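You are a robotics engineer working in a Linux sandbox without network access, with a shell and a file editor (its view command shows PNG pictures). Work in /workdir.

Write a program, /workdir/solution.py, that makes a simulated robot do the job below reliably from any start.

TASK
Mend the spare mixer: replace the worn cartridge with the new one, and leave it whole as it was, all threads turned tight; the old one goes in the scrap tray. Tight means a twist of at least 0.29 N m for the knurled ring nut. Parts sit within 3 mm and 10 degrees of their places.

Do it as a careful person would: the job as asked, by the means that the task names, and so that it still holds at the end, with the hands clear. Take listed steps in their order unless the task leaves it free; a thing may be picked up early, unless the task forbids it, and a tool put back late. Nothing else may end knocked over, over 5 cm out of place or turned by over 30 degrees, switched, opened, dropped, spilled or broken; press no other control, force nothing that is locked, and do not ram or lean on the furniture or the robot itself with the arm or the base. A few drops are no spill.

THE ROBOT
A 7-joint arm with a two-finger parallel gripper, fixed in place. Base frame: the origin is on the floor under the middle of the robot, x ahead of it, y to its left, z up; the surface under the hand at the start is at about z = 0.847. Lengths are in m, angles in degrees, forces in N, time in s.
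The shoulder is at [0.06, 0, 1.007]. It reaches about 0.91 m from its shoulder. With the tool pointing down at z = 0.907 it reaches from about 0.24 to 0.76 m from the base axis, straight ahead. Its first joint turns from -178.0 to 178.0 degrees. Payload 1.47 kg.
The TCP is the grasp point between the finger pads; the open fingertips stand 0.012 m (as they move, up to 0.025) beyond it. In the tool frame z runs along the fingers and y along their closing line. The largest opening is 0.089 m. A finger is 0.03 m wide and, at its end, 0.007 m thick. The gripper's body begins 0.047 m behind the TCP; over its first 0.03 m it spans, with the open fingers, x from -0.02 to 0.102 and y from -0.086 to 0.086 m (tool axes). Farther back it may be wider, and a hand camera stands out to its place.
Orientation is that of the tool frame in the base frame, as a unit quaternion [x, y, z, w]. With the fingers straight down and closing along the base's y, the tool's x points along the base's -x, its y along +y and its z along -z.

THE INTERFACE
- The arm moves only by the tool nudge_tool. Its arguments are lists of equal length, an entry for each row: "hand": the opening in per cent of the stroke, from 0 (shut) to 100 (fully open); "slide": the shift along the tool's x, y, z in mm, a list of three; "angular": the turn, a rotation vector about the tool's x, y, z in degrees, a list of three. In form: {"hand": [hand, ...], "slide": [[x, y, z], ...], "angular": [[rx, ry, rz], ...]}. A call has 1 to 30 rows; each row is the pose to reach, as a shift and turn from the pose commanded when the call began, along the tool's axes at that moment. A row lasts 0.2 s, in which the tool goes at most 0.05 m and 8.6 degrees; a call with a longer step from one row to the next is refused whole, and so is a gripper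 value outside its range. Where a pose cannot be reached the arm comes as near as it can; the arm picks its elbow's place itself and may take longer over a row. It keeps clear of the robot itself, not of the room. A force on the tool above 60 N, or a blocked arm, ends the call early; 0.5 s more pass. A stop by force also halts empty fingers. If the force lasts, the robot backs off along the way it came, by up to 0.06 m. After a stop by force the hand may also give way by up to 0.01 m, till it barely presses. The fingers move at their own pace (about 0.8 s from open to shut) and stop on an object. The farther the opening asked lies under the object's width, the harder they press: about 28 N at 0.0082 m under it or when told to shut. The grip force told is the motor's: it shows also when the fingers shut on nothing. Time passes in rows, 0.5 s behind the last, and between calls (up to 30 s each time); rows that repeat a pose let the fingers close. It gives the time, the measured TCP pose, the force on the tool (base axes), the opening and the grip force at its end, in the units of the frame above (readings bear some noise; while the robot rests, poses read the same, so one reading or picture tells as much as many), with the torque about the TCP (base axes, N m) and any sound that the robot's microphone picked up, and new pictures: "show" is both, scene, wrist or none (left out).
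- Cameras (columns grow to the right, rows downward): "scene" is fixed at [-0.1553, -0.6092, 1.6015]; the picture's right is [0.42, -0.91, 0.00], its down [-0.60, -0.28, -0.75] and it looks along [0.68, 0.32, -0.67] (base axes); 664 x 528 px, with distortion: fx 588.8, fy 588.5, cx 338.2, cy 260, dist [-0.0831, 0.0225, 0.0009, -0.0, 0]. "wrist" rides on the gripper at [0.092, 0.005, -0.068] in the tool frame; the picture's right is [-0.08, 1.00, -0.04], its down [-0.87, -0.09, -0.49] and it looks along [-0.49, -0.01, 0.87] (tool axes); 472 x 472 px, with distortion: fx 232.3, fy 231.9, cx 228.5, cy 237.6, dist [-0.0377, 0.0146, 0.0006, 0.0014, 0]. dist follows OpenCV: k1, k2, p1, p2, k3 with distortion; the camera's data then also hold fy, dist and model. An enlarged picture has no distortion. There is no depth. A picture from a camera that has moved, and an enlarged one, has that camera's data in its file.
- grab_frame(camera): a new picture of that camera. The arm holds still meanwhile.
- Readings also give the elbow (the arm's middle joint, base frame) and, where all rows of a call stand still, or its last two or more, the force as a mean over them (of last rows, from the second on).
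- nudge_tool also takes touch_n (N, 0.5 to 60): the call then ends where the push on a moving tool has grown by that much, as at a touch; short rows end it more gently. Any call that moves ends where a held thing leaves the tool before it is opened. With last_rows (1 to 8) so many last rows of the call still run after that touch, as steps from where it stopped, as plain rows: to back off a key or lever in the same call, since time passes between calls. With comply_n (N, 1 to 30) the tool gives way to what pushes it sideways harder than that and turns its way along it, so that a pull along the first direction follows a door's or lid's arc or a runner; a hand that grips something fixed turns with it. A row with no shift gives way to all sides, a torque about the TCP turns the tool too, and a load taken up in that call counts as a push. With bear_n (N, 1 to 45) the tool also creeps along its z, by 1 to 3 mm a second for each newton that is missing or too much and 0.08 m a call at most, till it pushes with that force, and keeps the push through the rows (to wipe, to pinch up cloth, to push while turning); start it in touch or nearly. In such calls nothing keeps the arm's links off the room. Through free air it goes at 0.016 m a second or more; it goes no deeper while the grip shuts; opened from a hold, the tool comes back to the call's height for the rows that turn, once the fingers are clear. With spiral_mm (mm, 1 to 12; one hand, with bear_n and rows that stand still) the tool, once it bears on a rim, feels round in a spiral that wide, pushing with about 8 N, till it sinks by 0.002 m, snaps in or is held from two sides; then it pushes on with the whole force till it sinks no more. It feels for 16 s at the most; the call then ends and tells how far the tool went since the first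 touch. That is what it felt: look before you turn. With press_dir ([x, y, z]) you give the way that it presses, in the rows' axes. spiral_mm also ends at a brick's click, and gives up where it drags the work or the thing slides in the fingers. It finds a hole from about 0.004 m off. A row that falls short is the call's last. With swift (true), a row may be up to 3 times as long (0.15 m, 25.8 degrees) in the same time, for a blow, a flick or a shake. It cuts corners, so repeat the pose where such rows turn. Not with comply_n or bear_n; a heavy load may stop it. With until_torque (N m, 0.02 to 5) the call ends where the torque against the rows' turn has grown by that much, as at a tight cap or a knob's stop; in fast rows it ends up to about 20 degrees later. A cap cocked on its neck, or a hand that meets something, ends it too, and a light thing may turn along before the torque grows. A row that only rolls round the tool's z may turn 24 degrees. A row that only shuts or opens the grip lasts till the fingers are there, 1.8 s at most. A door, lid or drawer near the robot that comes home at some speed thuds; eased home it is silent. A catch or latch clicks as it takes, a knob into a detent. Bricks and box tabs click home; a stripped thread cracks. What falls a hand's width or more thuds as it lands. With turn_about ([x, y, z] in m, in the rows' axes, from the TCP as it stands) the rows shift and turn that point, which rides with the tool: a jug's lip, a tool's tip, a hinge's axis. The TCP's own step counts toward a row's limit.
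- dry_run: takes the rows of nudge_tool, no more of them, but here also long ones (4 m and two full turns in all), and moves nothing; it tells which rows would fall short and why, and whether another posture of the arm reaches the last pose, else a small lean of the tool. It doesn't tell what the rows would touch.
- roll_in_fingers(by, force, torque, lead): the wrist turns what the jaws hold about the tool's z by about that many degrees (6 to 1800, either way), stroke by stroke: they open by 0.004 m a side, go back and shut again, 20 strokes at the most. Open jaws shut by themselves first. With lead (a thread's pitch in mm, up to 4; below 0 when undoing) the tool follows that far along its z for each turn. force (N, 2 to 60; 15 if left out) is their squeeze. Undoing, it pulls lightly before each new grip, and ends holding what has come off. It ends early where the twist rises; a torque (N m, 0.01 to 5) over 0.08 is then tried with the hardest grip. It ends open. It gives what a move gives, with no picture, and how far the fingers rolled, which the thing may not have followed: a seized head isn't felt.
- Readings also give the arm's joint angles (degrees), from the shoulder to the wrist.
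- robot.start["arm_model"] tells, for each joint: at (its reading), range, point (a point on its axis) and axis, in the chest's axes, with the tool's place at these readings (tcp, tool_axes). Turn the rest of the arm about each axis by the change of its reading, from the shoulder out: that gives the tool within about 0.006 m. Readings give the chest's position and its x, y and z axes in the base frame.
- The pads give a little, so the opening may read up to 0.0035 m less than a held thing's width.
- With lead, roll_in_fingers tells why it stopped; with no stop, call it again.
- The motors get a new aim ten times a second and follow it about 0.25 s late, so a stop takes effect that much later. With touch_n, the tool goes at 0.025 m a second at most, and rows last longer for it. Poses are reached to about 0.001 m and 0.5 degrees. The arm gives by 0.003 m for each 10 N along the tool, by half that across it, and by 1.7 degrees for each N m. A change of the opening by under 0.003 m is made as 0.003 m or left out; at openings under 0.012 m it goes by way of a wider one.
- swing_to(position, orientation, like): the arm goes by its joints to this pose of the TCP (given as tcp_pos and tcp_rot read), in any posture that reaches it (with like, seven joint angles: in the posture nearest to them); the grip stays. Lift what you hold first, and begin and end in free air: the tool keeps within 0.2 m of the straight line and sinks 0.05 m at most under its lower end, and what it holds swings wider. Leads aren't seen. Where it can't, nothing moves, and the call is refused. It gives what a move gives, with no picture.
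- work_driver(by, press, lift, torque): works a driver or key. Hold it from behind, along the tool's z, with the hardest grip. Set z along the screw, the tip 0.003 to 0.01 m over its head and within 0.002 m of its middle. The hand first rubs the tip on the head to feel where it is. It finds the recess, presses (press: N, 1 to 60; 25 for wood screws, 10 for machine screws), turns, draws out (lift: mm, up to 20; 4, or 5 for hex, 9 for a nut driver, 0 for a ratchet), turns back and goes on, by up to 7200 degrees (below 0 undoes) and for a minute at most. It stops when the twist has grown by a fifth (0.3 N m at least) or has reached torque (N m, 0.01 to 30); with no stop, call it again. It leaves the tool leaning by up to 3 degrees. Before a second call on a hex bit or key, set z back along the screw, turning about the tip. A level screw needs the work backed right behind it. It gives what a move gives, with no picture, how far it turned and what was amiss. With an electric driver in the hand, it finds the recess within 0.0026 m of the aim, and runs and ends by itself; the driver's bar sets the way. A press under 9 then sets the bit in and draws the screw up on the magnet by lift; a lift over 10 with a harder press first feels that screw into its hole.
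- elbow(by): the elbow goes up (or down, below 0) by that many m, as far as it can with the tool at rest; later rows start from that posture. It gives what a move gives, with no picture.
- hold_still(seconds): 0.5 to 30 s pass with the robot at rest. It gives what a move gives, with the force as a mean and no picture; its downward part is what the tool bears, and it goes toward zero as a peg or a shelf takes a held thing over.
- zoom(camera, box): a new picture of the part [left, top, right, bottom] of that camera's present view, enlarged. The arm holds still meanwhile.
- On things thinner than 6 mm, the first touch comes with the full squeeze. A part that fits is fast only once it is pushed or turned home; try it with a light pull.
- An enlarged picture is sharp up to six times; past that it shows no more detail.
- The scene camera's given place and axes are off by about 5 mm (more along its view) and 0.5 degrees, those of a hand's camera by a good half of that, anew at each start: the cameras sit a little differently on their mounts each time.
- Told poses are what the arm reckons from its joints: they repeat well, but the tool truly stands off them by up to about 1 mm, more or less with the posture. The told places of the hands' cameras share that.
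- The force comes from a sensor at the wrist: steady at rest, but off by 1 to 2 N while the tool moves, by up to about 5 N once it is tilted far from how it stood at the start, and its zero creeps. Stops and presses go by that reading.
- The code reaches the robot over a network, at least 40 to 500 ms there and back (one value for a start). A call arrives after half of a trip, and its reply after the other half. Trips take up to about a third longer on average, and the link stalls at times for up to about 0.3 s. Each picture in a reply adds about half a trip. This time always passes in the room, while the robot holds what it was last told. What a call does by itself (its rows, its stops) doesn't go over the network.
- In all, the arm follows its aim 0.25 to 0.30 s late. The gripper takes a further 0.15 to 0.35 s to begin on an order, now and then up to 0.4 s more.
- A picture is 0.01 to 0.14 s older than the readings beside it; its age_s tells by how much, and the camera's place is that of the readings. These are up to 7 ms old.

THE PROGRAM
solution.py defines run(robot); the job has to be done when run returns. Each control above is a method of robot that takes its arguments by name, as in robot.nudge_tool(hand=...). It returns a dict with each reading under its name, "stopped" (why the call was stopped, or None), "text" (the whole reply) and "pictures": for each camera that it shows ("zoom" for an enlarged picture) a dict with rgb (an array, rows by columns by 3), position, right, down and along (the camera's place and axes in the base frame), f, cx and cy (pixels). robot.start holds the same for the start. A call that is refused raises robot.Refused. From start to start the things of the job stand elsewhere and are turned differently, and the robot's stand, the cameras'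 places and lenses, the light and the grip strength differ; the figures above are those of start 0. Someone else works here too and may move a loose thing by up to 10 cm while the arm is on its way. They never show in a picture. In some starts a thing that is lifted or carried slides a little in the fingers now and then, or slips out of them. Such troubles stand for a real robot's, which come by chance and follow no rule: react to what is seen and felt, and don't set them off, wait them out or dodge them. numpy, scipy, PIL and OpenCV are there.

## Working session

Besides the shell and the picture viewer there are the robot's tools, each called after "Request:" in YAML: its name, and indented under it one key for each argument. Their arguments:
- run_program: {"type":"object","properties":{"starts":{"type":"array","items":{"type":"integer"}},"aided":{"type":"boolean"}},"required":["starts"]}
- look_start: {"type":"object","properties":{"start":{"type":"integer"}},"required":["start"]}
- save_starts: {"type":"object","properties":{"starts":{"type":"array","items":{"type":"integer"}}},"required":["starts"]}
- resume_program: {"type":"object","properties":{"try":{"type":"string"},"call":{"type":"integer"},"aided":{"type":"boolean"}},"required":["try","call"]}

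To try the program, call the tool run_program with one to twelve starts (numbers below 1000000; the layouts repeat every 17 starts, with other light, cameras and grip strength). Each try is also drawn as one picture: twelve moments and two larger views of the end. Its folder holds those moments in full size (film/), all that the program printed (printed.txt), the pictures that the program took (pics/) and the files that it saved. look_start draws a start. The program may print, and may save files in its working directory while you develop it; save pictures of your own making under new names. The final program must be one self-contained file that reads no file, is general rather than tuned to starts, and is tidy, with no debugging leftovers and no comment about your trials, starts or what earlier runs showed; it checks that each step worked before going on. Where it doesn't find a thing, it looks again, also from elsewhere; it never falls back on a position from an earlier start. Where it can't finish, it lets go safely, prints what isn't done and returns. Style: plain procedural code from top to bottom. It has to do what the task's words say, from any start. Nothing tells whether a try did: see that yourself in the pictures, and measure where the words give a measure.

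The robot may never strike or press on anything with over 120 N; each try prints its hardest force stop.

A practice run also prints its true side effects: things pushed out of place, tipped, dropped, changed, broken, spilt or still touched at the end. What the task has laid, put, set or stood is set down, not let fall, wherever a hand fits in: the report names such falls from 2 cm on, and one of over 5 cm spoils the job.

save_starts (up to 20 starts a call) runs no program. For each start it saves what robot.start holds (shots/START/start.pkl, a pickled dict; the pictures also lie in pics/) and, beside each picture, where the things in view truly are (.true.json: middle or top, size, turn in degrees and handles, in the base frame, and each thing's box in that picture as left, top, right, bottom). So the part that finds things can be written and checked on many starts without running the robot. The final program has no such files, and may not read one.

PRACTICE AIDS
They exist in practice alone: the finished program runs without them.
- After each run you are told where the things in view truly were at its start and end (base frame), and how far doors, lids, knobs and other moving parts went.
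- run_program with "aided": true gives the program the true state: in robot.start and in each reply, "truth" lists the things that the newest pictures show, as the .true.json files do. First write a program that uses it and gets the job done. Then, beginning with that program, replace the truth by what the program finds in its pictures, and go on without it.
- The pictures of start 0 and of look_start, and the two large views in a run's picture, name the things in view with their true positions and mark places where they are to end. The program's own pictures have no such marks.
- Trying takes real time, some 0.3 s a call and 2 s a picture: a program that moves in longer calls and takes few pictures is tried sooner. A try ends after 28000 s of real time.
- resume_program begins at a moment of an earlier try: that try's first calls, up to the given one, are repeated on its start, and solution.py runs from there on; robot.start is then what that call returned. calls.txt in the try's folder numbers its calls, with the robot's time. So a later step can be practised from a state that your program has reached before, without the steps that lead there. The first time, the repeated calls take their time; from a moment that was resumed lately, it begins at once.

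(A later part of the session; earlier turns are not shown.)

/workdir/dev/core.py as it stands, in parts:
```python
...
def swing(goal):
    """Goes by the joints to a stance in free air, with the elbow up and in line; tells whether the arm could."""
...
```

```bash
cd /workdir; for d in runs/015_*; do echo == $d $(grep -c "swing(" $d/printed.txt) $(grep -E "^The (new|nut|shr|lev)" $d/printed.txt | grep -oE "[0-9.]+ N m|[+-][0-9.]+ mm" | tr '\n' ' '); grep -E "^Trouble|^Not|Traceback|Error|blocked|out of reach" $d/printed.txt | cut -c1-170 | uniq -c; done; grep "pull" runs/015_start24/printed.txt | cut -c10-170 | head -42;  for d in runs/015_*; do echo ${d: -2} $(grep "pull" $d/printed.txt | sed 's/.*F\[\([^]]*\)\].*/\1/' | awk '{printf "%d ", -$3}'); done
```

```text
== runs/015_start24 6 +0.1 mm 0.4 N m -0.6 mm -0.2 mm -0.1 mm
      1    ! stopped in row 3: the arm was blocked; the commanded pose is now the measured one t413 p[ 622.3 -394.7  795.9] w-5 l-2 F[  4.5  -3.3 -21.1] g15.5 j-5
      1    ! stopped in row 3: the arm was blocked; the commanded pose is now the measured one t428 p[ 620.3 -393.3  797.8] w-5 l-4 F[  3.3  -3.2 -20.3] g15.5 j-4
      1    ! stopped in row 3: the arm was blocked; the commanded pose is now the measured one t442 p[ 619.1 -392.8  799.4] w-5 l-6 F[  4.9  -3.8 -20.5] g15.5 j-4
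      1 Trouble: the worn cartridge does not come off.
== runs/015_start31 12 -0.4 mm 0.4 N m -0.5 mm -0.3 mm +0.2 mm
      1 Trouble: the lever slipped out of the fingers.
== runs/015_start32 6 +0.0 mm 0.4 N m -0.2 mm +0.2 mm +0.0 mm
      1 Trouble: the views are not centred on the mixer.
      1    ! stopped in row 3: the arm was blocked; the commanded pose is now the measured one t695 p[ 622.8 -320.3  895.2] w-134 l-2 F[-8.3  4.4 48. ] g0.0 j-9
== runs/015_start33 7 -0.1 mm 0.4 N m +0.1 mm -0.1 mm +0.2 mm
== runs/015_start34 24 +0.4 mm 0.4 N m -1.4 mm -0.2 mm +0.0 mm
      2 Trouble: the nut slipped out of the fingers.
      1 Trouble: the nut is not where it was looked for.
      3 Trouble: the hand met something on its way.
      2 Trouble: the nut slipped out of the fingers.
== runs/015_start38 9 -0.1 mm 0.4 N m -0.8 mm +0.1 mm -0.1 mm
      1 Trouble: the views are not centred on the mixer.
== runs/015_start40 15 -0.2 mm 0.4 N m -0.9 mm -0.2 mm -0.2 mm
      1 Trouble: the part is not between the fingers.
      1 Trouble: the shroud is not where it was looked for.
== runs/015_start41 4 +0.2 mm 0.4 N m -0.8 mm +0.2 mm +0.1 mm
      1    ! stopped in row 3: the arm was blocked; the commanded pose is now the measured one t391 p[ 621.7 -394.5  797.2] w-4 l-2 F[  2.   -2.9 -20.1] g15.7 j-8
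      1    ! stopped in row 3: the arm was blocked; the commanded pose is now the measured one t547 p[ 623.9 -396.3  803.9] w-4 l3 F[-9.2  6.8 47. ] g0.0 j-4
== runs/015_start45 6 +0.3 mm 0.4 N m -0.1 mm +0.2 mm +0.1 mm
== runs/015_start46 4 +0.2 mm 0.4 N m -0.4 mm +0.0 mm +0.2 mm
== runs/015_start47 7 -0.1 mm 0.4 N m -0.1 mm -0.2 mm +0.0 mm
      1 Trouble: the nut slipped out of the fingers.
== runs/015_start58 9 +0.1 mm 0.4 N m -0.6 mm +0.0 mm -0.1 mm
      1    ! stopped in row 3: the arm was blocked; the commanded pose is now the measured one t553 p[ 624.  -394.8  803.5] w-4 l3 F[-7.9  4.5 46.5] g0.0 j-3
      1 Trouble: row 1 steps farther than a row can; nothing moved.
      1    ! stopped in row 3: the arm was blocked; the commanded pose is now the measured one t704 p[ 624.1 -394.6  803.4] w-4 l2 F[-10.8   5.6  47. ] g0.0 j-7
      1 Trouble: row 1 steps farther than a row can; nothing moved.
      1    ! stopped in row 3: the arm was blocked; the commanded pose is now the measured one t842 p[ 624.2 -394.4  803.2] w-4 l2 F[-10.4   6.1  47.4] g0.0 j-7
[ 0. -0. -3.] t393 p[ 623.3 -395.2  777.8] w-5 l0 F[ 2.6 -1.9 -5.1] g15.5 j-6 [-7.  0.  3.] [-40.7  57.6   9.8  61.5  -9.1  61.6  -0.9]
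[ 0.3  0.  -3. ] t394 p[ 623.3 -395.2  777.8] w-5 l-0 F[ 2.7 -2.4 -8.6] g15.5 j-6 [-5. -5.  1.] [-40.7  57.7   9.8  61.3  -9.1  61.8  -0.9]
[ 0.3  0.1 -3. ] t395 p[ 622.9 -394.9  778.3] w-5 l-0 F[  3.4  -2.8 -11.5] g15.5 j-6 [ -8. -10.   0.] [-40.6  57.6   9.7  61.4  -9.1  61.9  -0.8]
[ 0.4  0.1 -3. ] t396 p[ 622.7 -395.   779.6] w-5 l-0 F[  3.3  -2.2 -13.3] g15.5 j-6 [-7. -2. -1.] [-40.6  57.7   9.7  61.   -9.   62.5  -0.9]
[ 0.3  0.  -3. ] t398 p[ 622.8 -394.8  781.6] w-5 l-0 F[  3.4  -2.4 -13.9] g15.5 j-6 [-6. -6.  0.] [-40.6  57.5   9.7  61.   -9.   62.7  -0.9]
[ 0.3  0.  -3. ] t399 p[ 622.5 -394.8  784.8] w-5 l-0 F[  3.1  -2.1 -13.6] g15.5 j-6 [-7. -4.  0.] [-40.6  57.2   9.8  60.9  -8.9  63.   -0.9]
[ 0.3  0.  -3. ] t400 p[ 623.7 -395.4  794.4] w-5 l-0 F[ -2.1   1.2 -10.1] g15.5 j-5 [ 4. 18.  0.] [-40.5  56.9   9.8  59.8  -8.8  64.4  -1. ]
[-0.3 -0.  -3. ] t402 p[ 623.7 -395.4  794.4] w-5 l-0 F[ -0.1   1.  -14.7] g15.5 j-5 [ 0. 11. -3.] [-40.5  56.8   9.8  59.9  -8.8  64.3  -1. ]
[-0. -0. -3.] t403 p[ 623.7 -395.4  794.4] w-5 l-0 F[  2.2  -0.4 -18.9] g15.5 j-6 [-4.  1. -2.] [-40.6  56.8   9.8  60.1  -8.8  64.2  -1. ]
[-0. -0. -3.] t404 p[ 623.7 -395.4  794.4] w-5 l-0 F[  4.2  -1.9 -20.5] g15.5 j-6 [-12.  -8.   0.] [-40.6  56.7   9.8  60.1  -8.8  64.2  -1. ]
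[ 0.4 -0.1 -3. ] t405 p[ 623.7 -395.4  794.5] w-5 l-1 F[  3.9  -2.2 -20.7] g15.5 j-5 [-10.  -4.  -2.] [-40.5  57.    9.8  59.6  -8.7  64.7  -1. ]
[ 0.4 -0.  -3. ] t407 p[ 623.6 -395.4  794.6] w-5 l-1 F[  5.7  -3.6 -21.5] g15.5 j-5 [-14.  -7.  -3.] [-40.5  57.1   9.8  59.4  -8.7  64.9  -1.1]
[ 0.6  0.  -3. ] t408 p[ 623.  -395.   795.1] w-5 l-1 F[  3.9  -3.  -21.1] g15.5 j-5 [-10.  -6.  -1.] [-40.4  57.2   9.7  58.9  -8.7  65.6  -1.1]
[ 0.4  0.  -3. ] t409 p[ 622.9 -394.9  795.1] w-5 l-1 F[  4.7  -3.2 -21.3] g15.5 j-5 [-12.  -7.  -1.] [-40.4  57.5   9.7  58.5  -8.6  66.   -1.1]
[ 0.5  0.  -3. ] t410 p[ 622.3 -394.6  795.6] w-5 l-1 F[  4.6  -3.4 -20.9] g15.5 j-5 [-11.  -8.  -2.] [-40.4  57.5   9.7  58.4  -8.6  66.3  -1.1]
[ 0.5  0.  -3. ] t412 p[ 622.3 -394.6  795.6] w-5 l-2 F[  3.2  -2.4 -20.4] g15.5 j-5 [-9. -2. -2.] [-40.3  58.    9.7  57.4  -8.5  67.1  -1.2]
[ 0.3  0.  -3. ] t413 p[ 622.3 -394.7  795.9] w-5 l-2 F[  4.5  -3.3 -21.1] g15.5 j-5 [ 6. 14.  4.] [-40.1  58.3   9.4  56.7  -8.3  67.6  -1.3]
[ 0.4  0.  -3. ] t415 p[ 622.3 -394.7  795.9] w-5 l-2 F[ 0.9 -0.2 -8.1] g15.5 j-5 [-2.  4. -6.] [-40.1  58.2   9.4  56.8  -8.3  67.5  -1.3]
[-0.1 -0.  -3. ] t416 p[ 622.3 -394.7  795.9] w-5 l-2 F[  2.9  -1.6 -12.9] g15.5 j-5 [-4. -4. -4.] [-40.1  58.2   9.4  56.9  -8.2  67.5  -1.3]
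[ 0.2 -0.  -3. ] t417 p[ 622.3 -394.7  795.9] w-5 l-2 F[  4.9  -3.1 -17. ] g15.5 j-5 [-11. -10.  -1.] [-40.1  58.1   9.4  57.   -8.2  67.5  -1.3]
[ 0.4 -0.  -3. ] t418 p[ 621.5 -394.2  796.3] w-5 l-2 F[  3.8  -2.1 -19.7] g15.5 j-5 [-6. -6. -2.] [-40.   58.3   9.3  56.5  -8.2  68.1  -1.4]
[ 0.3 -0.  -3. ] t420 p[ 621.3 -394.1  796.4] w-5 l-3 F[  3.3  -2.3 -20.4] g15.5 j-5 [-7. -1.  1.] [-40.   58.6   9.3  55.9  -8.2  68.7  -1.4]
[ 0.2  0.  -3. ] t421 p[ 621.  -394.   796.7] w-5 l-3 F[  4.8  -3.6 -20.7] g15.5 j-5 [-10.  -7.  -1.] [-40.   58.6   9.3  55.9  -8.2  68.8  -1.4]
[ 0.4  0.  -3. ] t422 p[ 620.8 -393.8  796.9] w-5 l-3 F[  4.1  -3.8 -20.8] g15.5 j-5 [-12.  -8.  -1.] [-39.9  58.7   9.3  55.5  -8.2  69.2  -1.4]
[ 0.4  0.1 -3. ] t423 p[ 620.8 -393.8  797. ] w-5 l-3 F[  3.6  -3.1 -20.5] g15.5 j-5 [-12.  -3.  -1.] [-39.9  59.1   9.3  54.7  -8.1  69.9  -1.5]
[ 0.3  0.1 -3. ] t425 p[ 620.5 -393.3  797.2] w-5 l-3 F[  4.1  -3.6 -20.9] g15.5 j-5 [-14.  -7.  -1.] [-39.8  59.2   9.3  54.6  -8.1  70.2  -1.5]
[ 0.3  0.1 -3. ] t426 p[ 620.3 -393.2  797.4] w-5 l-4 F[  4.4  -3.5 -20.7] g15.5 j-5 [-14.  -8.  -1.] [-39.8  59.5   9.3  53.9  -8.   70.8  -1.6]
[ 0.3  0.  -3. ] t428 p[ 620.3 -393.3  797.8] w-5 l-4 F[  3.3  -3.2 -20.3] g15.5 j-4 [-1.  8. -1.] [-39.5  60.1   9.   52.7  -7.9  71.6  -1.7]
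[ 0.2  0.1 -3. ] t429 p[ 620.3 -393.3  797.8] w-5 l-4 F[ 3.6 -2.2 -7.6] g15.5 j-5 [-8. -2. -1.] [-39.6  59.8   9.   53.2  -7.8  71.3  -1.7]
[ 0.2 -0.  -3. ] t430 p[ 620.3 -393.3  797.8] w-5 l-4 F[  2.9  -2.3 -11.5] g15.5 j-4 [-10.  -6.  -1.] [-39.5  60.    8.9  52.9  -7.8  71.6  -1.7]
[ 0.1  0.  -3. ] t431 p[ 620.3 -393.3  797.8] w-5 l-4 F[  5.   -3.8 -15.7] g15.5 j-4 [-14. -12.  -2.] [-39.5  60.    8.9  52.8  -7.8  71.6  -1.7]
[ 0.4  0.  -3. ] t433 p[ 619.9 -393.1  798. ] w-5 l-4 F[  4.6  -3.2 -18.5] g15.5 j-4 [-12.  -8.  -3.] [-39.4  60.3   8.9  52.2  -7.8  72.3  -1.7]
[ 0.3  0.  -3. ] t434 p[ 619.3 -392.7  798.3] w-5 l-5 F[  3.4  -2.7 -20.1] g15.5 j-4 [-11.  -8.   0.] [-39.4  60.6   8.8  51.5  -7.7  73.   -1.8]
[ 0.2  0.  -3. ] t435 p[ 618.9 -392.5  798.6] w-5 l-5 F[  3.4  -2.4 -19.8] g15.5 j-4 [-10.   2.   0.] [-39.3  60.9   8.9  50.9  -7.7  73.6  -1.8]
[ 0.1  0.  -3. ] t436 p[ 618.9 -392.5  798.6] w-5 l-5 F[  3.1  -2.2 -20. ] g15.5 j-4 [-12.  -1.   0.] [-39.3  61.    8.9  50.7  -7.7  73.7  -1.9]
[ 0.1  0.  -3. ] t438 p[ 618.8 -392.5  798.7] w-5 l-5 F[  4.7  -3.4 -20.5] g15.5 j-4 [-15.  -7.  -1.] [-39.3  61.1   8.9  50.5  -7.7  74.   -1.9]
[ 0.3  0.  -3. ] t439 p[ 618.6 -392.4  798.9] w-5 l-5 F[  4.7  -4.  -20.4] g15.5 j-4 [-17.  -9.  -1.] [-39.2  61.4   8.8  49.8  -7.7  74.6  -1.9]
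[ 0.3  0.1 -3. ] t440 p[ 618.6 -392.4  799. ] w-5 l-6 F[  3.4  -2.8 -19.7] g15.5 j-4 [-15.  -4.  -1.] [-39.1  62.1   8.8  48.5  -7.6  75.5  -2. ]
[ 0.1  0.  -3. ] t442 p[ 619.1 -392.8  799.4] w-5 l-6 F[  4.9  -3.8 -20.5] g15.5 j-4 [-3.  2.  1.] [-39.   62.5   8.6  47.7  -7.4  75.9  -2.1]
[ 0.3  0.  -3. ] t443 p[ 619.1 -392.7  799.4] w-5 l-6 F[ 3.4 -1.8 -7.9] g15.5 j-4 [-11.   2.  -1.] [-39.   62.3   8.5  48.   -7.4  75.7  -2.1]
[ 0.  0. -3.] t508 p[ 623.5 -395.1  796.8] w-4 l1 F[ 2.6 -1.8 -4.6] g15.5 j-4 [-3.  1.  1.] [-39.   55.3   7.   62.3  -6.7  62.3  -1.3]
[ 0.3  0.  -3. ] t509 p[ 623.4 -395.1  796.8] w-4 l1 F[ 4.7 -3.2 -8.9] g15.5 j-4 [-12. -11.   2.] [-39.   55.2   7.   62.5  -6.7  62.2  -1.3]
24 5 8 11 13 13 13 10 14 18 20 20 21 21 21 20 20 21 8 12 17 19 20 20 20 20 20 20 20 7 11 15 18 20 19 20 20 20 19 20 7 4 8 11 15 18 4 0 0 0 0
31 6 7 7 5 3 9 15 4 0 0
32 5 9 9 9 3 4 10 2 0
33 5 10 13 17 18 17 17 0 0 0 0
34 5 5 5 5 2 4 3 1 0 0
38 5 5 5 5 2 3 7 7 1 0
40 6 7 7 7 3 5 7 1 0 0
41 4 9 12 15 19 19 18 14 15 18 19 20 20 20 20 20 20 9 14 19 20 20 20 20 20 11
45 6 13 19 20 20 17 17 21 25 28 4
46 5 14 19 20 20 21 18 15 20 2 0
47 3 9 14 17 21 20 20 14 16 21 25 29 1
58 3 2 2 2 1 5 4 0 0 0 0
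```

```bash
cd /workdir && ls && ls dev runs | head -100 && sed -n 1,420p dev/core.py
```

```text
__pycache__
dev
pics
runs
shots
solution.py
start0
dev:
a1.py
cal.pkl
cal.py
core.py
core_v1.py
d2.py
data.py
dbg.py
e1.py
e2.py
e3.py
e4.py
e5.py
e6.py
fits.pkl
geo1.py
lib0.py
lib1.py
m_scene_0.png
m_scene_1.png
m_scene_2.png
m_wrist_0.png
m_wrist_1.png
m_wrist_2.png
mont.py
mt.py
pr.sh
s1.py
s10.py
s11.py
s2.py
s3.py
s4.py
s5.py
s6.py
s7.py
s8.py
s9.py
shapes.py
sum1.py
t1.py
tab.py
v.png
v1.png
vis.py
vis2.py

runs:
002_start13
003_start0
004_start0
005_start0
006_start0
007_start0
008_start1
008_start16
008_start8
009_start16
010_start16
011_start17
011_start19
011_start20
011_start21
011_start22
011_start23
011_start24
011_start26
011_start27
011_start28
011_start29
011_start30
012_start17
012_start21
012_start24
013_start24
013_start31
013_start32
013_start33
013_start35
013_start36
013_start37
013_start39
013_start40
013_start42
013_start43
013_start44
014_start24
015_start24
015_start31
015_start32
015_start33
015_start34
015_start38
015_start40
015_start41
015_start45
015_start46
015_start47
015_start58
"""Replaces the worn cartridge of a mixer tap.

The hand camera finds the work by colour and by fitting the outlines of the parts to its pictures; touch gives the
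mixer's exact axis and heights. Lever, shroud and ring nut come off and are stood on free spots, the worn cartridge is
set in the scrap tray, the new one goes in, and the three parts go back on.

Lengths are in metres and angles in degrees. Shapes are in millimetres and are scaled to the mixer at hand.
"""
from types import SimpleNamespace

import cv2
import numpy as np
from scipy.spatial.transform import Rotation

# A shape has a turned profile ("lathe": radius, z), blocks with and without sharp edges ("bars" and "screens": x0, x1,
# half width, z0, z1, rise along x) and flat circles ("marks": x, y, radius, z). Handle, spout and lug point along x.
LEVER = {"lathe": [(21.3, 0), (21.3, 25.4), (18.25, 28.45)], "bars": [(15, 77.8, 7.2, 21.3, 23.8, 10.2)],
         "marks": [(8.3, 5.1, 2.35, 28.45), (8.3, -5.1, 2.35, 28.45)]}
SHROUD = {"lathe": [(23.8, 0), (23.8, 25.2), (21.8, 28.6)], "marks": [(0, 0, 9.8, 28.6), (0, 0, 21.5, 0)]}
NUT = {"lathe": [(20.6, 0), (20.6, 21.2)], "marks": [(0, 0, 9.6, 21.2), (0, 0, 17, 0)]}
CARTRIDGE = {"lathe": [(12.65, 1.6), (12.65, 29.45), (9.15, 29.45), (9.15, 46.65)],
             "bars": [(-3.5, 3.5, 3.5, 46.65, 63.4, 0), (10, 16, 2.35, 21.85, 29.3, 0)]}
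BOARD = {"bars": [(-60.7, 60.7, 75.75, 0, 15, 0)]}
STAND = {"lathe": [(28.4, 15), (23.8, 24.6), (23.8, 91.2), (16, 110)], "bars": [(-50.5, 70.85, 75.75, 0, 15, 0)],
         "screens": [(0, 112, 11, 50, 88, 0), (-12, 12, 100, 0, 8, 0)]}
MIXER = {"lathe": [(28.4, 15), (23.8, 24.6), (23.8, 91.2), (23.8, 116.4), (21.8, 119.8), (9, 119.8), (9, 124.45),
                   (21.3, 124.45), (21.3, 149.8), (18.25, 152.9)],
         "bars": STAND["bars"] + [(15, 77.8, 7.2, 145.7, 148.3, 10.2)], "screens": STAND["screens"],
         "marks": [(8.3, 5.1, 2.35, 152.9), (8.3, -5.1, 2.35, 152.9)]}

# seat: height of the part's foot on the mixer; top: its own height on the axis; shoulder: the level above which it is
# gripped; width: its width there; waist: the level at which it is gripped when it lies on its side; entry: below this
# height over the seat it can no longer catch on a rim; rests: the tilts and spins in which it can come to rest.
RING_RESTS = [(0, 0), (90, 0), (180, 0)]
PARTS = {
    "lever": SimpleNamespace(shape=LEVER, seat=124.45, top=28.45, shoulder=0, width=42.2, waist=-3, entry=3.5,
                             rests=[(0, 0), (90, 80), (90, -80), (183, 0)]),
    "shroud": SimpleNamespace(shape=SHROUD, seat=91.2, top=28.6, shoulder=0, width=47.2, waist=16, entry=5,
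                              rests=RING_RESTS),
    "nut": SimpleNamespace(shape=NUT, seat=98.5, top=21.2, shoulder=0, width=40.5, waist=16, entry=3, rests=RING_RESTS),
    "worn cartridge": SimpleNamespace(shape=CARTRIDGE, seat=81, top=63.4, shoulder=30, width=18, waist=18, entry=26,
                                      rests=[(0, 0), (90, 60), (90, 135), (90, -135), (90, -60)]),
}
PARTS["new cartridge"] = PARTS["worn cartridge"]
STEM_TOP = 145          # mm
NUT_TIGHT = 92          # mm, foot of the nut when it is screwed home
PITCH = 1.5             # mm

# Log ratios red/green and blue/green, less those of the table: middle and half width.
TINTS = {"table": ((0, 0), (0.052, 0.1)), "wood": ((0.3, -0.19), (0.14, 0.15)),
         "red": ((0.95, -0.05), (0.4, 0.5)), "blue": ((-0.3, 0.7), (0.55, 0.45))}
MIXER_PLAY = [0.01, 0.01, 0.01, 0, 0, 0.05, 0.05, 0.05]       # how far a rough fit of the mixer may be off
MOUNT_PLAY = [0.002, 0.002, 0.004, 0.004, 0.004, 0.004]     # how far the camera may sit off its data, m and rad

SHOULDER = np.array([0.06, 0, 1.007])
ARM_LENGTH = 0.642              # from the shoulder to the wrist joint
WRIST_UP, WRIST_IN = 0.247, 0.076   # the wrist joint behind the TCP, and off the tool's axis
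FLIP = np.diag([1.0, -1, -1])   # between the tool's axes and the hand's, whose z is up when the fingers point down
TIPS = 0.0245                   # nearly shut fingertips beyond the TCP
OPENING = 0.0889
MAX_TWIST = 155
CELL = 0.005
UP = np.array([0, 0, 1.0])

arm = SimpleNamespace()
site = SimpleNamespace()


class Mishap(Exception):
    """A step did not come out as it should."""


# ---------------------------------------------------------------- geometry

def unit(angle):
    return np.array([np.cos(np.radians(angle)), np.sin(np.radians(angle)), 0 * angle]).T


def heading(v):
    return np.degrees(np.arctan2(v[..., 1], v[..., 0]))


def wrap(angle):
    return (angle + 180) % 360 - 180


def apart(a, b):
    return np.linalg.norm((a - b)[..., :2], axis=-1)


def turn(axes, angles):
    return Rotation.from_euler(axes, angles, degrees=True).as_matrix()


def grid(*spans):
    """All points of a box round zero; a span is half the length and the step."""
    axes = [np.arange(-round(half / step), round(half / step) + 1) * step for half, step in spans]
    return np.stack(np.meshgrid(*axes, indexing="ij"), -1).reshape(-1, len(axes))


def upright(shape, p, yaw, scale):
    """A body: a shape with its place, its turn, and its scale across and along its z."""
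    return {"shape": shape, "p": np.array(p, float), "R": turn("z", yaw), "scale": np.array(scale, float)}


def placed(body, points):
    return body["p"] + np.asarray(points) @ (body["R"] * body["scale"][[0, 0, 1]] / 1000).T


def carried(body, p, R):
    """The body as seen from outside a frame that stands at p, R."""
    return dict(body, p=p + R @ body["p"], R=R @ body["R"])


def yaw_of(body):
    return heading(body["R"][:, 0])


def pieces(body):
    """The corner points of the body's convex pieces."""
    shape, groups = body["shape"], []
    for x0, x1, half, z0, z1, rise in shape.get("bars", []) + shape.get("screens", []):
        groups.append([(x, y, z + lift) for x, lift in ((x0, 0), (x1, rise)) for y in (-half, half) for z in (z0, z1)])
    if "lathe" in shape:
        groups.append(np.vstack([r * unit(np.arange(0, 360, 30)) + z * UP for r, z in shape["lathe"]]))
    return [placed(body, group) for group in groups]


def inside(shape, points, skin=0.3):
    x, y, z = np.moveaxis(points, -1, 0)
    hit = np.zeros(x.shape, bool)
    if "lathe" in shape:
        radii, levels = np.array(shape["lathe"], float).T
        hit = np.hypot(x, y) + skin < np.minimum(*(np.interp(z + dz, levels, radii, 0, 0) for dz in (-skin, skin)))
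    for x0, x1, half, z0, z1, rise in shape.get("bars", []) + shape.get("screens", []):
        level = z - rise * (x - x0) / (x1 - x0)
        hit |= (x > x0 + skin) & (x < x1 - skin) & (abs(y) < half - skin) & (level > z0 + skin) & (level < z1 - skin)
    return hit


def outline(shape, eye, step):
    """Points and tangents of those edges of a shape that an eye sees."""
    lathe = shape.get("lathe", [])
    lines, points, tangents = [], [], []
    for (r, z0), (_, z1) in zip(lathe, lathe[1:]):
        if z1 - z0 > 8 and np.hypot(*eye[:2]) > 1.5 * r:
            for side in (1, -1):
                flank = r * unit(heading(eye) + side * np.degrees(np.arccos(r / np.hypot(*eye[:2]))))
                lines.append((flank + z0 * UP, flank + z1 * UP))
    for x0, x1, half, z0, z1, rise in shape.get("bars", []):
        low, top = ([(x0, -half, z), (x1, -half, z + rise), (x1, half, z + rise), (x0, half, z)] for z in (z0, z1))
        lines += [*zip(top, top[1:] + top[:1]), *zip(low, low[1:] + low[:1]), *zip(low, top)]
    for a, b in np.array(lines, float):
        length = np.linalg.norm(b - a)
        count = int(np.clip(length, 8, 70) / step)
        points.append(a + np.linspace(0.15, 0.85, count)[:, None] * (b - a))
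        tangents.append(np.tile((b - a) / length, (count, 1)))
    for x, y, r, z in shape.get("marks", []) + [(0, 0, r, z) for r, z in lathe]:
        angles = np.linspace(0, 360, int(max(6.3 * r, 30) / step), endpoint=False)
        points.append((x, y, z) + r * unit(angles))
        tangents.append(unit(angles + 90))
    points, tangents = np.vstack(points), np.vstack(tangents)
    rays = (eye - points) / np.linalg.norm(eye - points, axis=1)[:, None]
    hidden = inside(shape, points + np.geomspace(0.7, 170, 40)[:, None, None] * rays).any(0)
    seen = ~hidden & (abs((rays * tangents).sum(1)) < 0.96)
    return points[seen], tangents[seen]


# ---------------------------------------------------------------- pictures

def as_view(picture):
    """An undistorted, smoothed picture with its pinhole camera and a field of edge directions."""
    K = np.array([[picture["f"], 0, picture["cx"]], [0, picture.get("fy", picture["f"]), picture["cy"]], [0, 0, 1.0]])
    rgb = np.ascontiguousarray(picture["rgb"])
    if "dist" in picture:
        maps = cv2.initUndistortRectifyMap(K, np.array(picture["dist"], float), None, K, rgb.shape[1::-1], cv2.CV_32FC1)
        rgb = cv2.remap(rgb, *maps, cv2.INTER_LINEAR, borderMode=cv2.BORDER_REPLICATE)
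    tone = cv2.GaussianBlur(rgb.astype(np.float32), (0, 0), 1.0)
    logs = np.log(tone + 12)
    gx, gy = (cv2.Sobel(logs, cv2.CV_32F, *order, scale=0.125) for order in ((1, 0), (0, 1)))
    xx, yy, xy = (gx * gx).sum(2), (gy * gy).sum(2), (gx * gy).sum(2)
    grain = np.sqrt(np.percentile(xx + yy, 35))
    edges = np.dstack([xx - yy, 2 * xy]) / (xx + yy + (3 * grain + 0.01) ** 2)[..., None]
    return {"K": K, "eye": np.array(picture["position"], float),
            "axes": np.array([picture["right"], picture["down"], picture["along"]], float).T,
            "tone": tone, "chroma": cv2.GaussianBlur(logs[..., [0, 2]] - logs[..., [1]], (0, 0), 0.8),
            "grain": grain, "edges": edges.astype(np.float32)}


def remount(view, fix):
    """The view with its camera shifted and turned along its own axes."""
    return dict(view, eye=view["eye"] + view["axes"] @ fix[:3],
                axes=view["axes"] @ Rotation.from_rotvec(fix[3:]).as_matrix())


def project(view, points):
    h = (points - view["eye"]) @ (view["axes"] @ view["K"].T)
    return h[..., :2] / np.maximum(h[..., 2:], 1e-3)


def sample(image, uv):
    uv = np.clip(uv, -9, 9999).astype(np.float32)
    return cv2.remap(image, uv[..., 0], uv[..., 1], cv2.INTER_LINEAR)


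def likeness(view, colour):
    """How like a colour each pixel is, from 0 to 1. The table round the work serves as the white balance."""
    seen = sample(view["chroma"], project(view, site.cells[50:-50:4, 50:-50:4])).reshape(-1, 2)
    seen = seen[seen.any(1)]
    if len(seen) < 20:
        seen = view["chroma"][::20, ::20].reshape(-1, 2)
    table = np.median(seen[seen[:, 0] <= np.percentile(seen[:, 0], 60)], 0)
    middle, width = TINTS[colour]
    return 0.5 ** ((((view["chroma"] - table - middle) / width) ** 2).sum(2) ** 2).astype(np.float32)


def edge_points(view, body, step):
    """The body's visible edge points: in its own frame, in the picture, and their normals there."""
    eye = 1000 * body["R"].T @ (view["eye"] - body["p"]) / body["scale"][[0, 0, 1]]
    points, tangents = outline(body["shape"], eye, step)
    uv = project(view, placed(body, points))
    along = project(view, placed(body, points + 0.1 * tangents)) - uv
    return points, uv, along[:, ::-1] * [1, -1] / (np.linalg.norm(along, axis=1)[:, None] + 1e-9)


def match(views, bodies, shifts, slack):
    """Moves each body by the shift at which its edges best follow the pictures' and ranks them, best first."""
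    fields, ranked = [], []
    for view in views:
        blur = max(1.0, slack * view["K"][0, 0] / np.linalg.norm(bodies[0]["p"] - view["eye"]))
        fields.append(cv2.GaussianBlur(view["edges"], (0, 0), blur) * float(np.hypot(1, blur / 2)))
    for body in bodies:
        total = np.zeros(len(shifts))
        for view, field in zip(views, fields):
            points, _, n = edge_points(view, body, 4.0)
            seen = sample(field, project(view, placed(body, points) + shifts[:, None]))
            along = seen[..., 0] * (n[:, 0] ** 2 - n[:, 1] ** 2) + seen[..., 1] * 2 * n[:, 0] * n[:, 1]
            total += np.minimum(along, 1).mean(1)
        ranked.append(dict(body, p=body["p"] + shifts[total.argmax()], score=total.max() / len(views)))
    return sorted(ranked, key=lambda body: -body["score"])


def nearest_edges(view, uv, normals, reach):
    """For each point the pixels along its normal to the nearest edge, and how clear that edge is."""
    offsets = np.arange(-np.ceil(reach) - 2, np.ceil(reach) + 2.5, 0.5)
    across, side = uv[:, None] + offsets[:, None] * normals[:, None], normals[:, None, ::-1] * [1, -1]
    line = np.mean([sample(view["tone"], across + k * side) for k in (-3, -1.5, 0, 1.5, 3)], 0)
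    step = np.linalg.norm(line[:, 2:] - line[:, :-2], axis=2)
    left, mid, right = step[:, :-2], step[:, 1:-1], step[:, 2:]
    contrast = (mid / (line[:, 2:-2].mean(2) + 12)) ** 2
    clear = contrast / (contrast + (2 * view["grain"] + 0.01) ** 2) * (mid >= left) * (mid > right)
    best = np.arange(len(uv)), (clear * np.exp(-(offsets[2:-2] / reach) ** 2)).argmax(1)
    fraction = 0.25 * (right[best] - left[best]) / np.maximum(2 * mid[best] - left[best] - right[best], 1e-6)
    within = ((uv > reach + 5) & (uv < np.array(view["tone"].shape[1::-1]) - reach - 6)).all(1)
    return offsets[2:-2][best[1]] + np.clip(fraction, -0.5, 0.5), clear[best] * within


def nudged(body, x):
    return dict(body, p=body["p"] + x[:3], R=Rotation.from_rotvec(x[3:6]).as_matrix() @ body["R"],
                scale=body["scale"] + x[6:8])


def refine(views, body, play, slack):
    """Draws the body's edges onto the pictures'; its score is the share of them that land.

    play tells how far these may be off: place (3), turn (3, rad), scale (2) and the camera's mount (6). Each single
    camera may also be a little off to its sides.
    """
    play = np.diag(np.r_[play, np.zeros(14 - len(play)), [0.0004] * 2 * len(views)])
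    play = play[play.any(1)]
    q = np.zeros(len(play))
    for share in (1, 1, 1, 0.7, 0.7, 0.5, 0.5, 0.35, 0.25, 0.2, 0.15, 0.1, 0.1):
        trials = np.vstack([q @ play, q @ play + 0.01 * play])
        bodies = [nudged(body, x) for x in trials]
        A, b, hits = [np.eye(len(q))], [-q], []
        for i, view in enumerate(views):
            reach = max(2.0, share * slack * view["K"][0, 0] / np.linalg.norm(body["p"] - view["eye"]))
            cameras = [remount(view, x[8:14] + np.r_[x[14 + 2 * i:16 + 2 * i], 0, 0, 0, 0]) for x in trials]
            points, uv, normals = edge_points(cameras[0], bodies[0], 1.5)
            miss, clear = nearest_edges(view, uv, normals, reach)
            weight = clear / (1 + (2 * miss / reach) ** 2) / (1.2 + 0.15 * reach)
            moved = np.array([project(camera, placed(trial, points)) for camera, trial in zip(cameras, bodies)])
            A.append(((moved[1:] - uv) * normals).sum(2).T / 0.01 * weight[:, None])
            b.append(miss * weight)
            hits.append((clear > 0.4) & (abs(miss) < 1.5))
        q += np.linalg.lstsq(np.vstack(A), np.concatenate(b), rcond=None)[0]
    return dict(nudged(body, q @ play), mount=(q @ play)[8:14], score=np.concatenate(hits).mean())


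# ---------------------------------------------------------------- the arm

def hand_pose():
    return np.array(arm.reply["tcp_pos"], float), Rotation.from_quat(arm.reply["tcp_rot"]).as_matrix() @ FLIP


def tcp():
    return hand_pose()[0]


def force():
    return np.array(arm.reply.get("mean force", arm.reply["force"]), float)


def stance(p, yaw, lean=0):
    """A pose as radius and bearing from the shoulder, height, the wrist's twist, and the lean toward the camera."""
    bearing = heading(p - SHOULDER)
    return np.stack(np.broadcast_arrays(apart(p, SHOULDER), bearing, p[..., 2], wrap(bearing - yaw), lean), -1)


def stance_now():
    p, R = hand_pose()
    return stance(p, heading(R[:, 1]) - 90, np.degrees(np.arctan2(R[2, 0], R[2, 2])))


def pose_of(stances):
    radius, bearing, z, twist, lean = np.asarray(stances).T
    p = SHOULDER + (radius * unit(bearing).T).T + np.multiply.outer(z - SHOULDER[2], UP)
    return p, turn("ZY", np.array([bearing - twist, -lean]).T)


def wrists(stances):
    """Where the wrist joint stands in each stance, seen from the shoulder."""
    places, turns = pose_of(stances)
    across = np.cross(turns[..., 2], np.cross(unit(stances[..., 1]), turns[..., 2]))
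    across /= np.linalg.norm(across, axis=-1, keepdims=True)
    return places + WRIST_UP * turns[..., 2] - WRIST_IN * across - SHOULDER


def overreach(stances):
    return np.maximum(np.linalg.norm(wrists(stances), axis=-1) - ARM_LENGTH, 0)


def ceiling(stances):
    """The greatest height to which each stance can be raised."""
    x, y, z = wrists(stances).T
    return stances[..., 2] - z + np.sqrt(np.maximum(ARM_LENGTH ** 2 - x ** 2 - y ** 2, 0))


def raised(goal, by):
    return goal + [0, 0, by, 0, 0]


def send(slides, turns=None, **options):
    """Runs rows, keeps track of what is heard and held, and tells why the call stopped, if it did."""
    turns = np.zeros((len(slides), 3)) if turns is None else turns
    arm.reply = arm.robot.nudge_tool(hand=[arm.hand] * len(slides), slide=np.asarray(slides, float).tolist(),
                                     angular=np.asarray(turns, float).tolist(), **options)
    text, stopped = arm.reply["text"], arm.reply["stopped"]
    if "snap" in text or "pop" in text:
        arm.snapped = text.rfind("snap") > text.rfind("pop")
    if arm.load and ("left the tool" in (stopped or "") or arm.reply["finger_gap"] < 0.003):
        name, arm.load = arm.load["name"], None
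        if apart(tcp(), site.stand["p"]) < 0.06:
            site.parts[name] = seated(name)
        raise Mishap(f"the {name} slipped out of the fingers")
    return stopped


def follow(stances, step=0.03, **options):
    """Moves through the stances. A stop is an answer where a touch is asked for, and a mishap elsewhere."""
    path = [stance_now()]
    for goal in stances:
        d = goal - path[-1]
        length = np.linalg.norm([d[0], np.radians(d[1]) * max(goal[0], path[-1][0]), d[2]])
        count = int(max(length / step, np.hypot(d[1] - d[3], d[4]) / 7)) + 1
        path += list(np.linspace(path[-1], goal, count + 1)[1:])
    for chunk in np.array_split(np.array(path[1:]), (len(path) + 22) // 24):
        (p, R), (places, turns) = hand_pose(), pose_of(chunk)
        stopped = send(1000 * (places - p) @ R @ FLIP, Rotation.from_matrix(R.T @ turns).as_rotvec(degrees=True) @ FLIP,
                       **options)
        if stopped and "touch_n" not in options:
            raise Mishap(stopped)
        if stopped:
            return stopped
    return None


def creep(stances):
    if follow(stances, 0.005, touch_n=5):
        raise Mishap("the hand met something on its way")


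def settle(goal):
    """Goes to a stance and takes up what the joints' friction leaves over."""
    follow([goal], 0.015)
    for _ in range(3):
        if np.linalg.norm(tcp() - pose_of(goal)[0]) < 0.0005:
            break
        follow([goal + (stance_now() - goal) * [0.4, 0.4, 0.4, 0, 0]])


def swing(goal):
    """Goes by the joints to a stance in free air, with the elbow up and in line; tells whether the arm could."""
    p, R = pose_of(goal)
    try:
        arm.reply = arm.robot.swing_to(position=p.tolist(), like=[float(goal[1]), 0, 0, 90, 0, 90, float(goal[3])],
                                       orientation=Rotation.from_matrix(R @ FLIP).as_quat().tolist())
    except arm.robot.Refused:
        return False
    return True


def go_to_height(z, step=0.02, **options):
    goal = stance_now()
    goal[2] = z
    return follow([goal], step, **options)


def shift(by):
    """A small step that ends at rest, so that the force reads true."""
    send([1000 * np.asarray(by) @ hand_pose()[1] @ FLIP] * 3)


def roll(angle, sink=0, step=22, **options):
    """Turns the wrist clockwise, as seen from above, while it sinks by so many millimetres."""
    shares = np.linspace(0, 1, int(abs(angle) / step) + 2)[1:, None]
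    return send(shares * sink * UP, shares * angle * UP, **options)


def jaws(gap):
```

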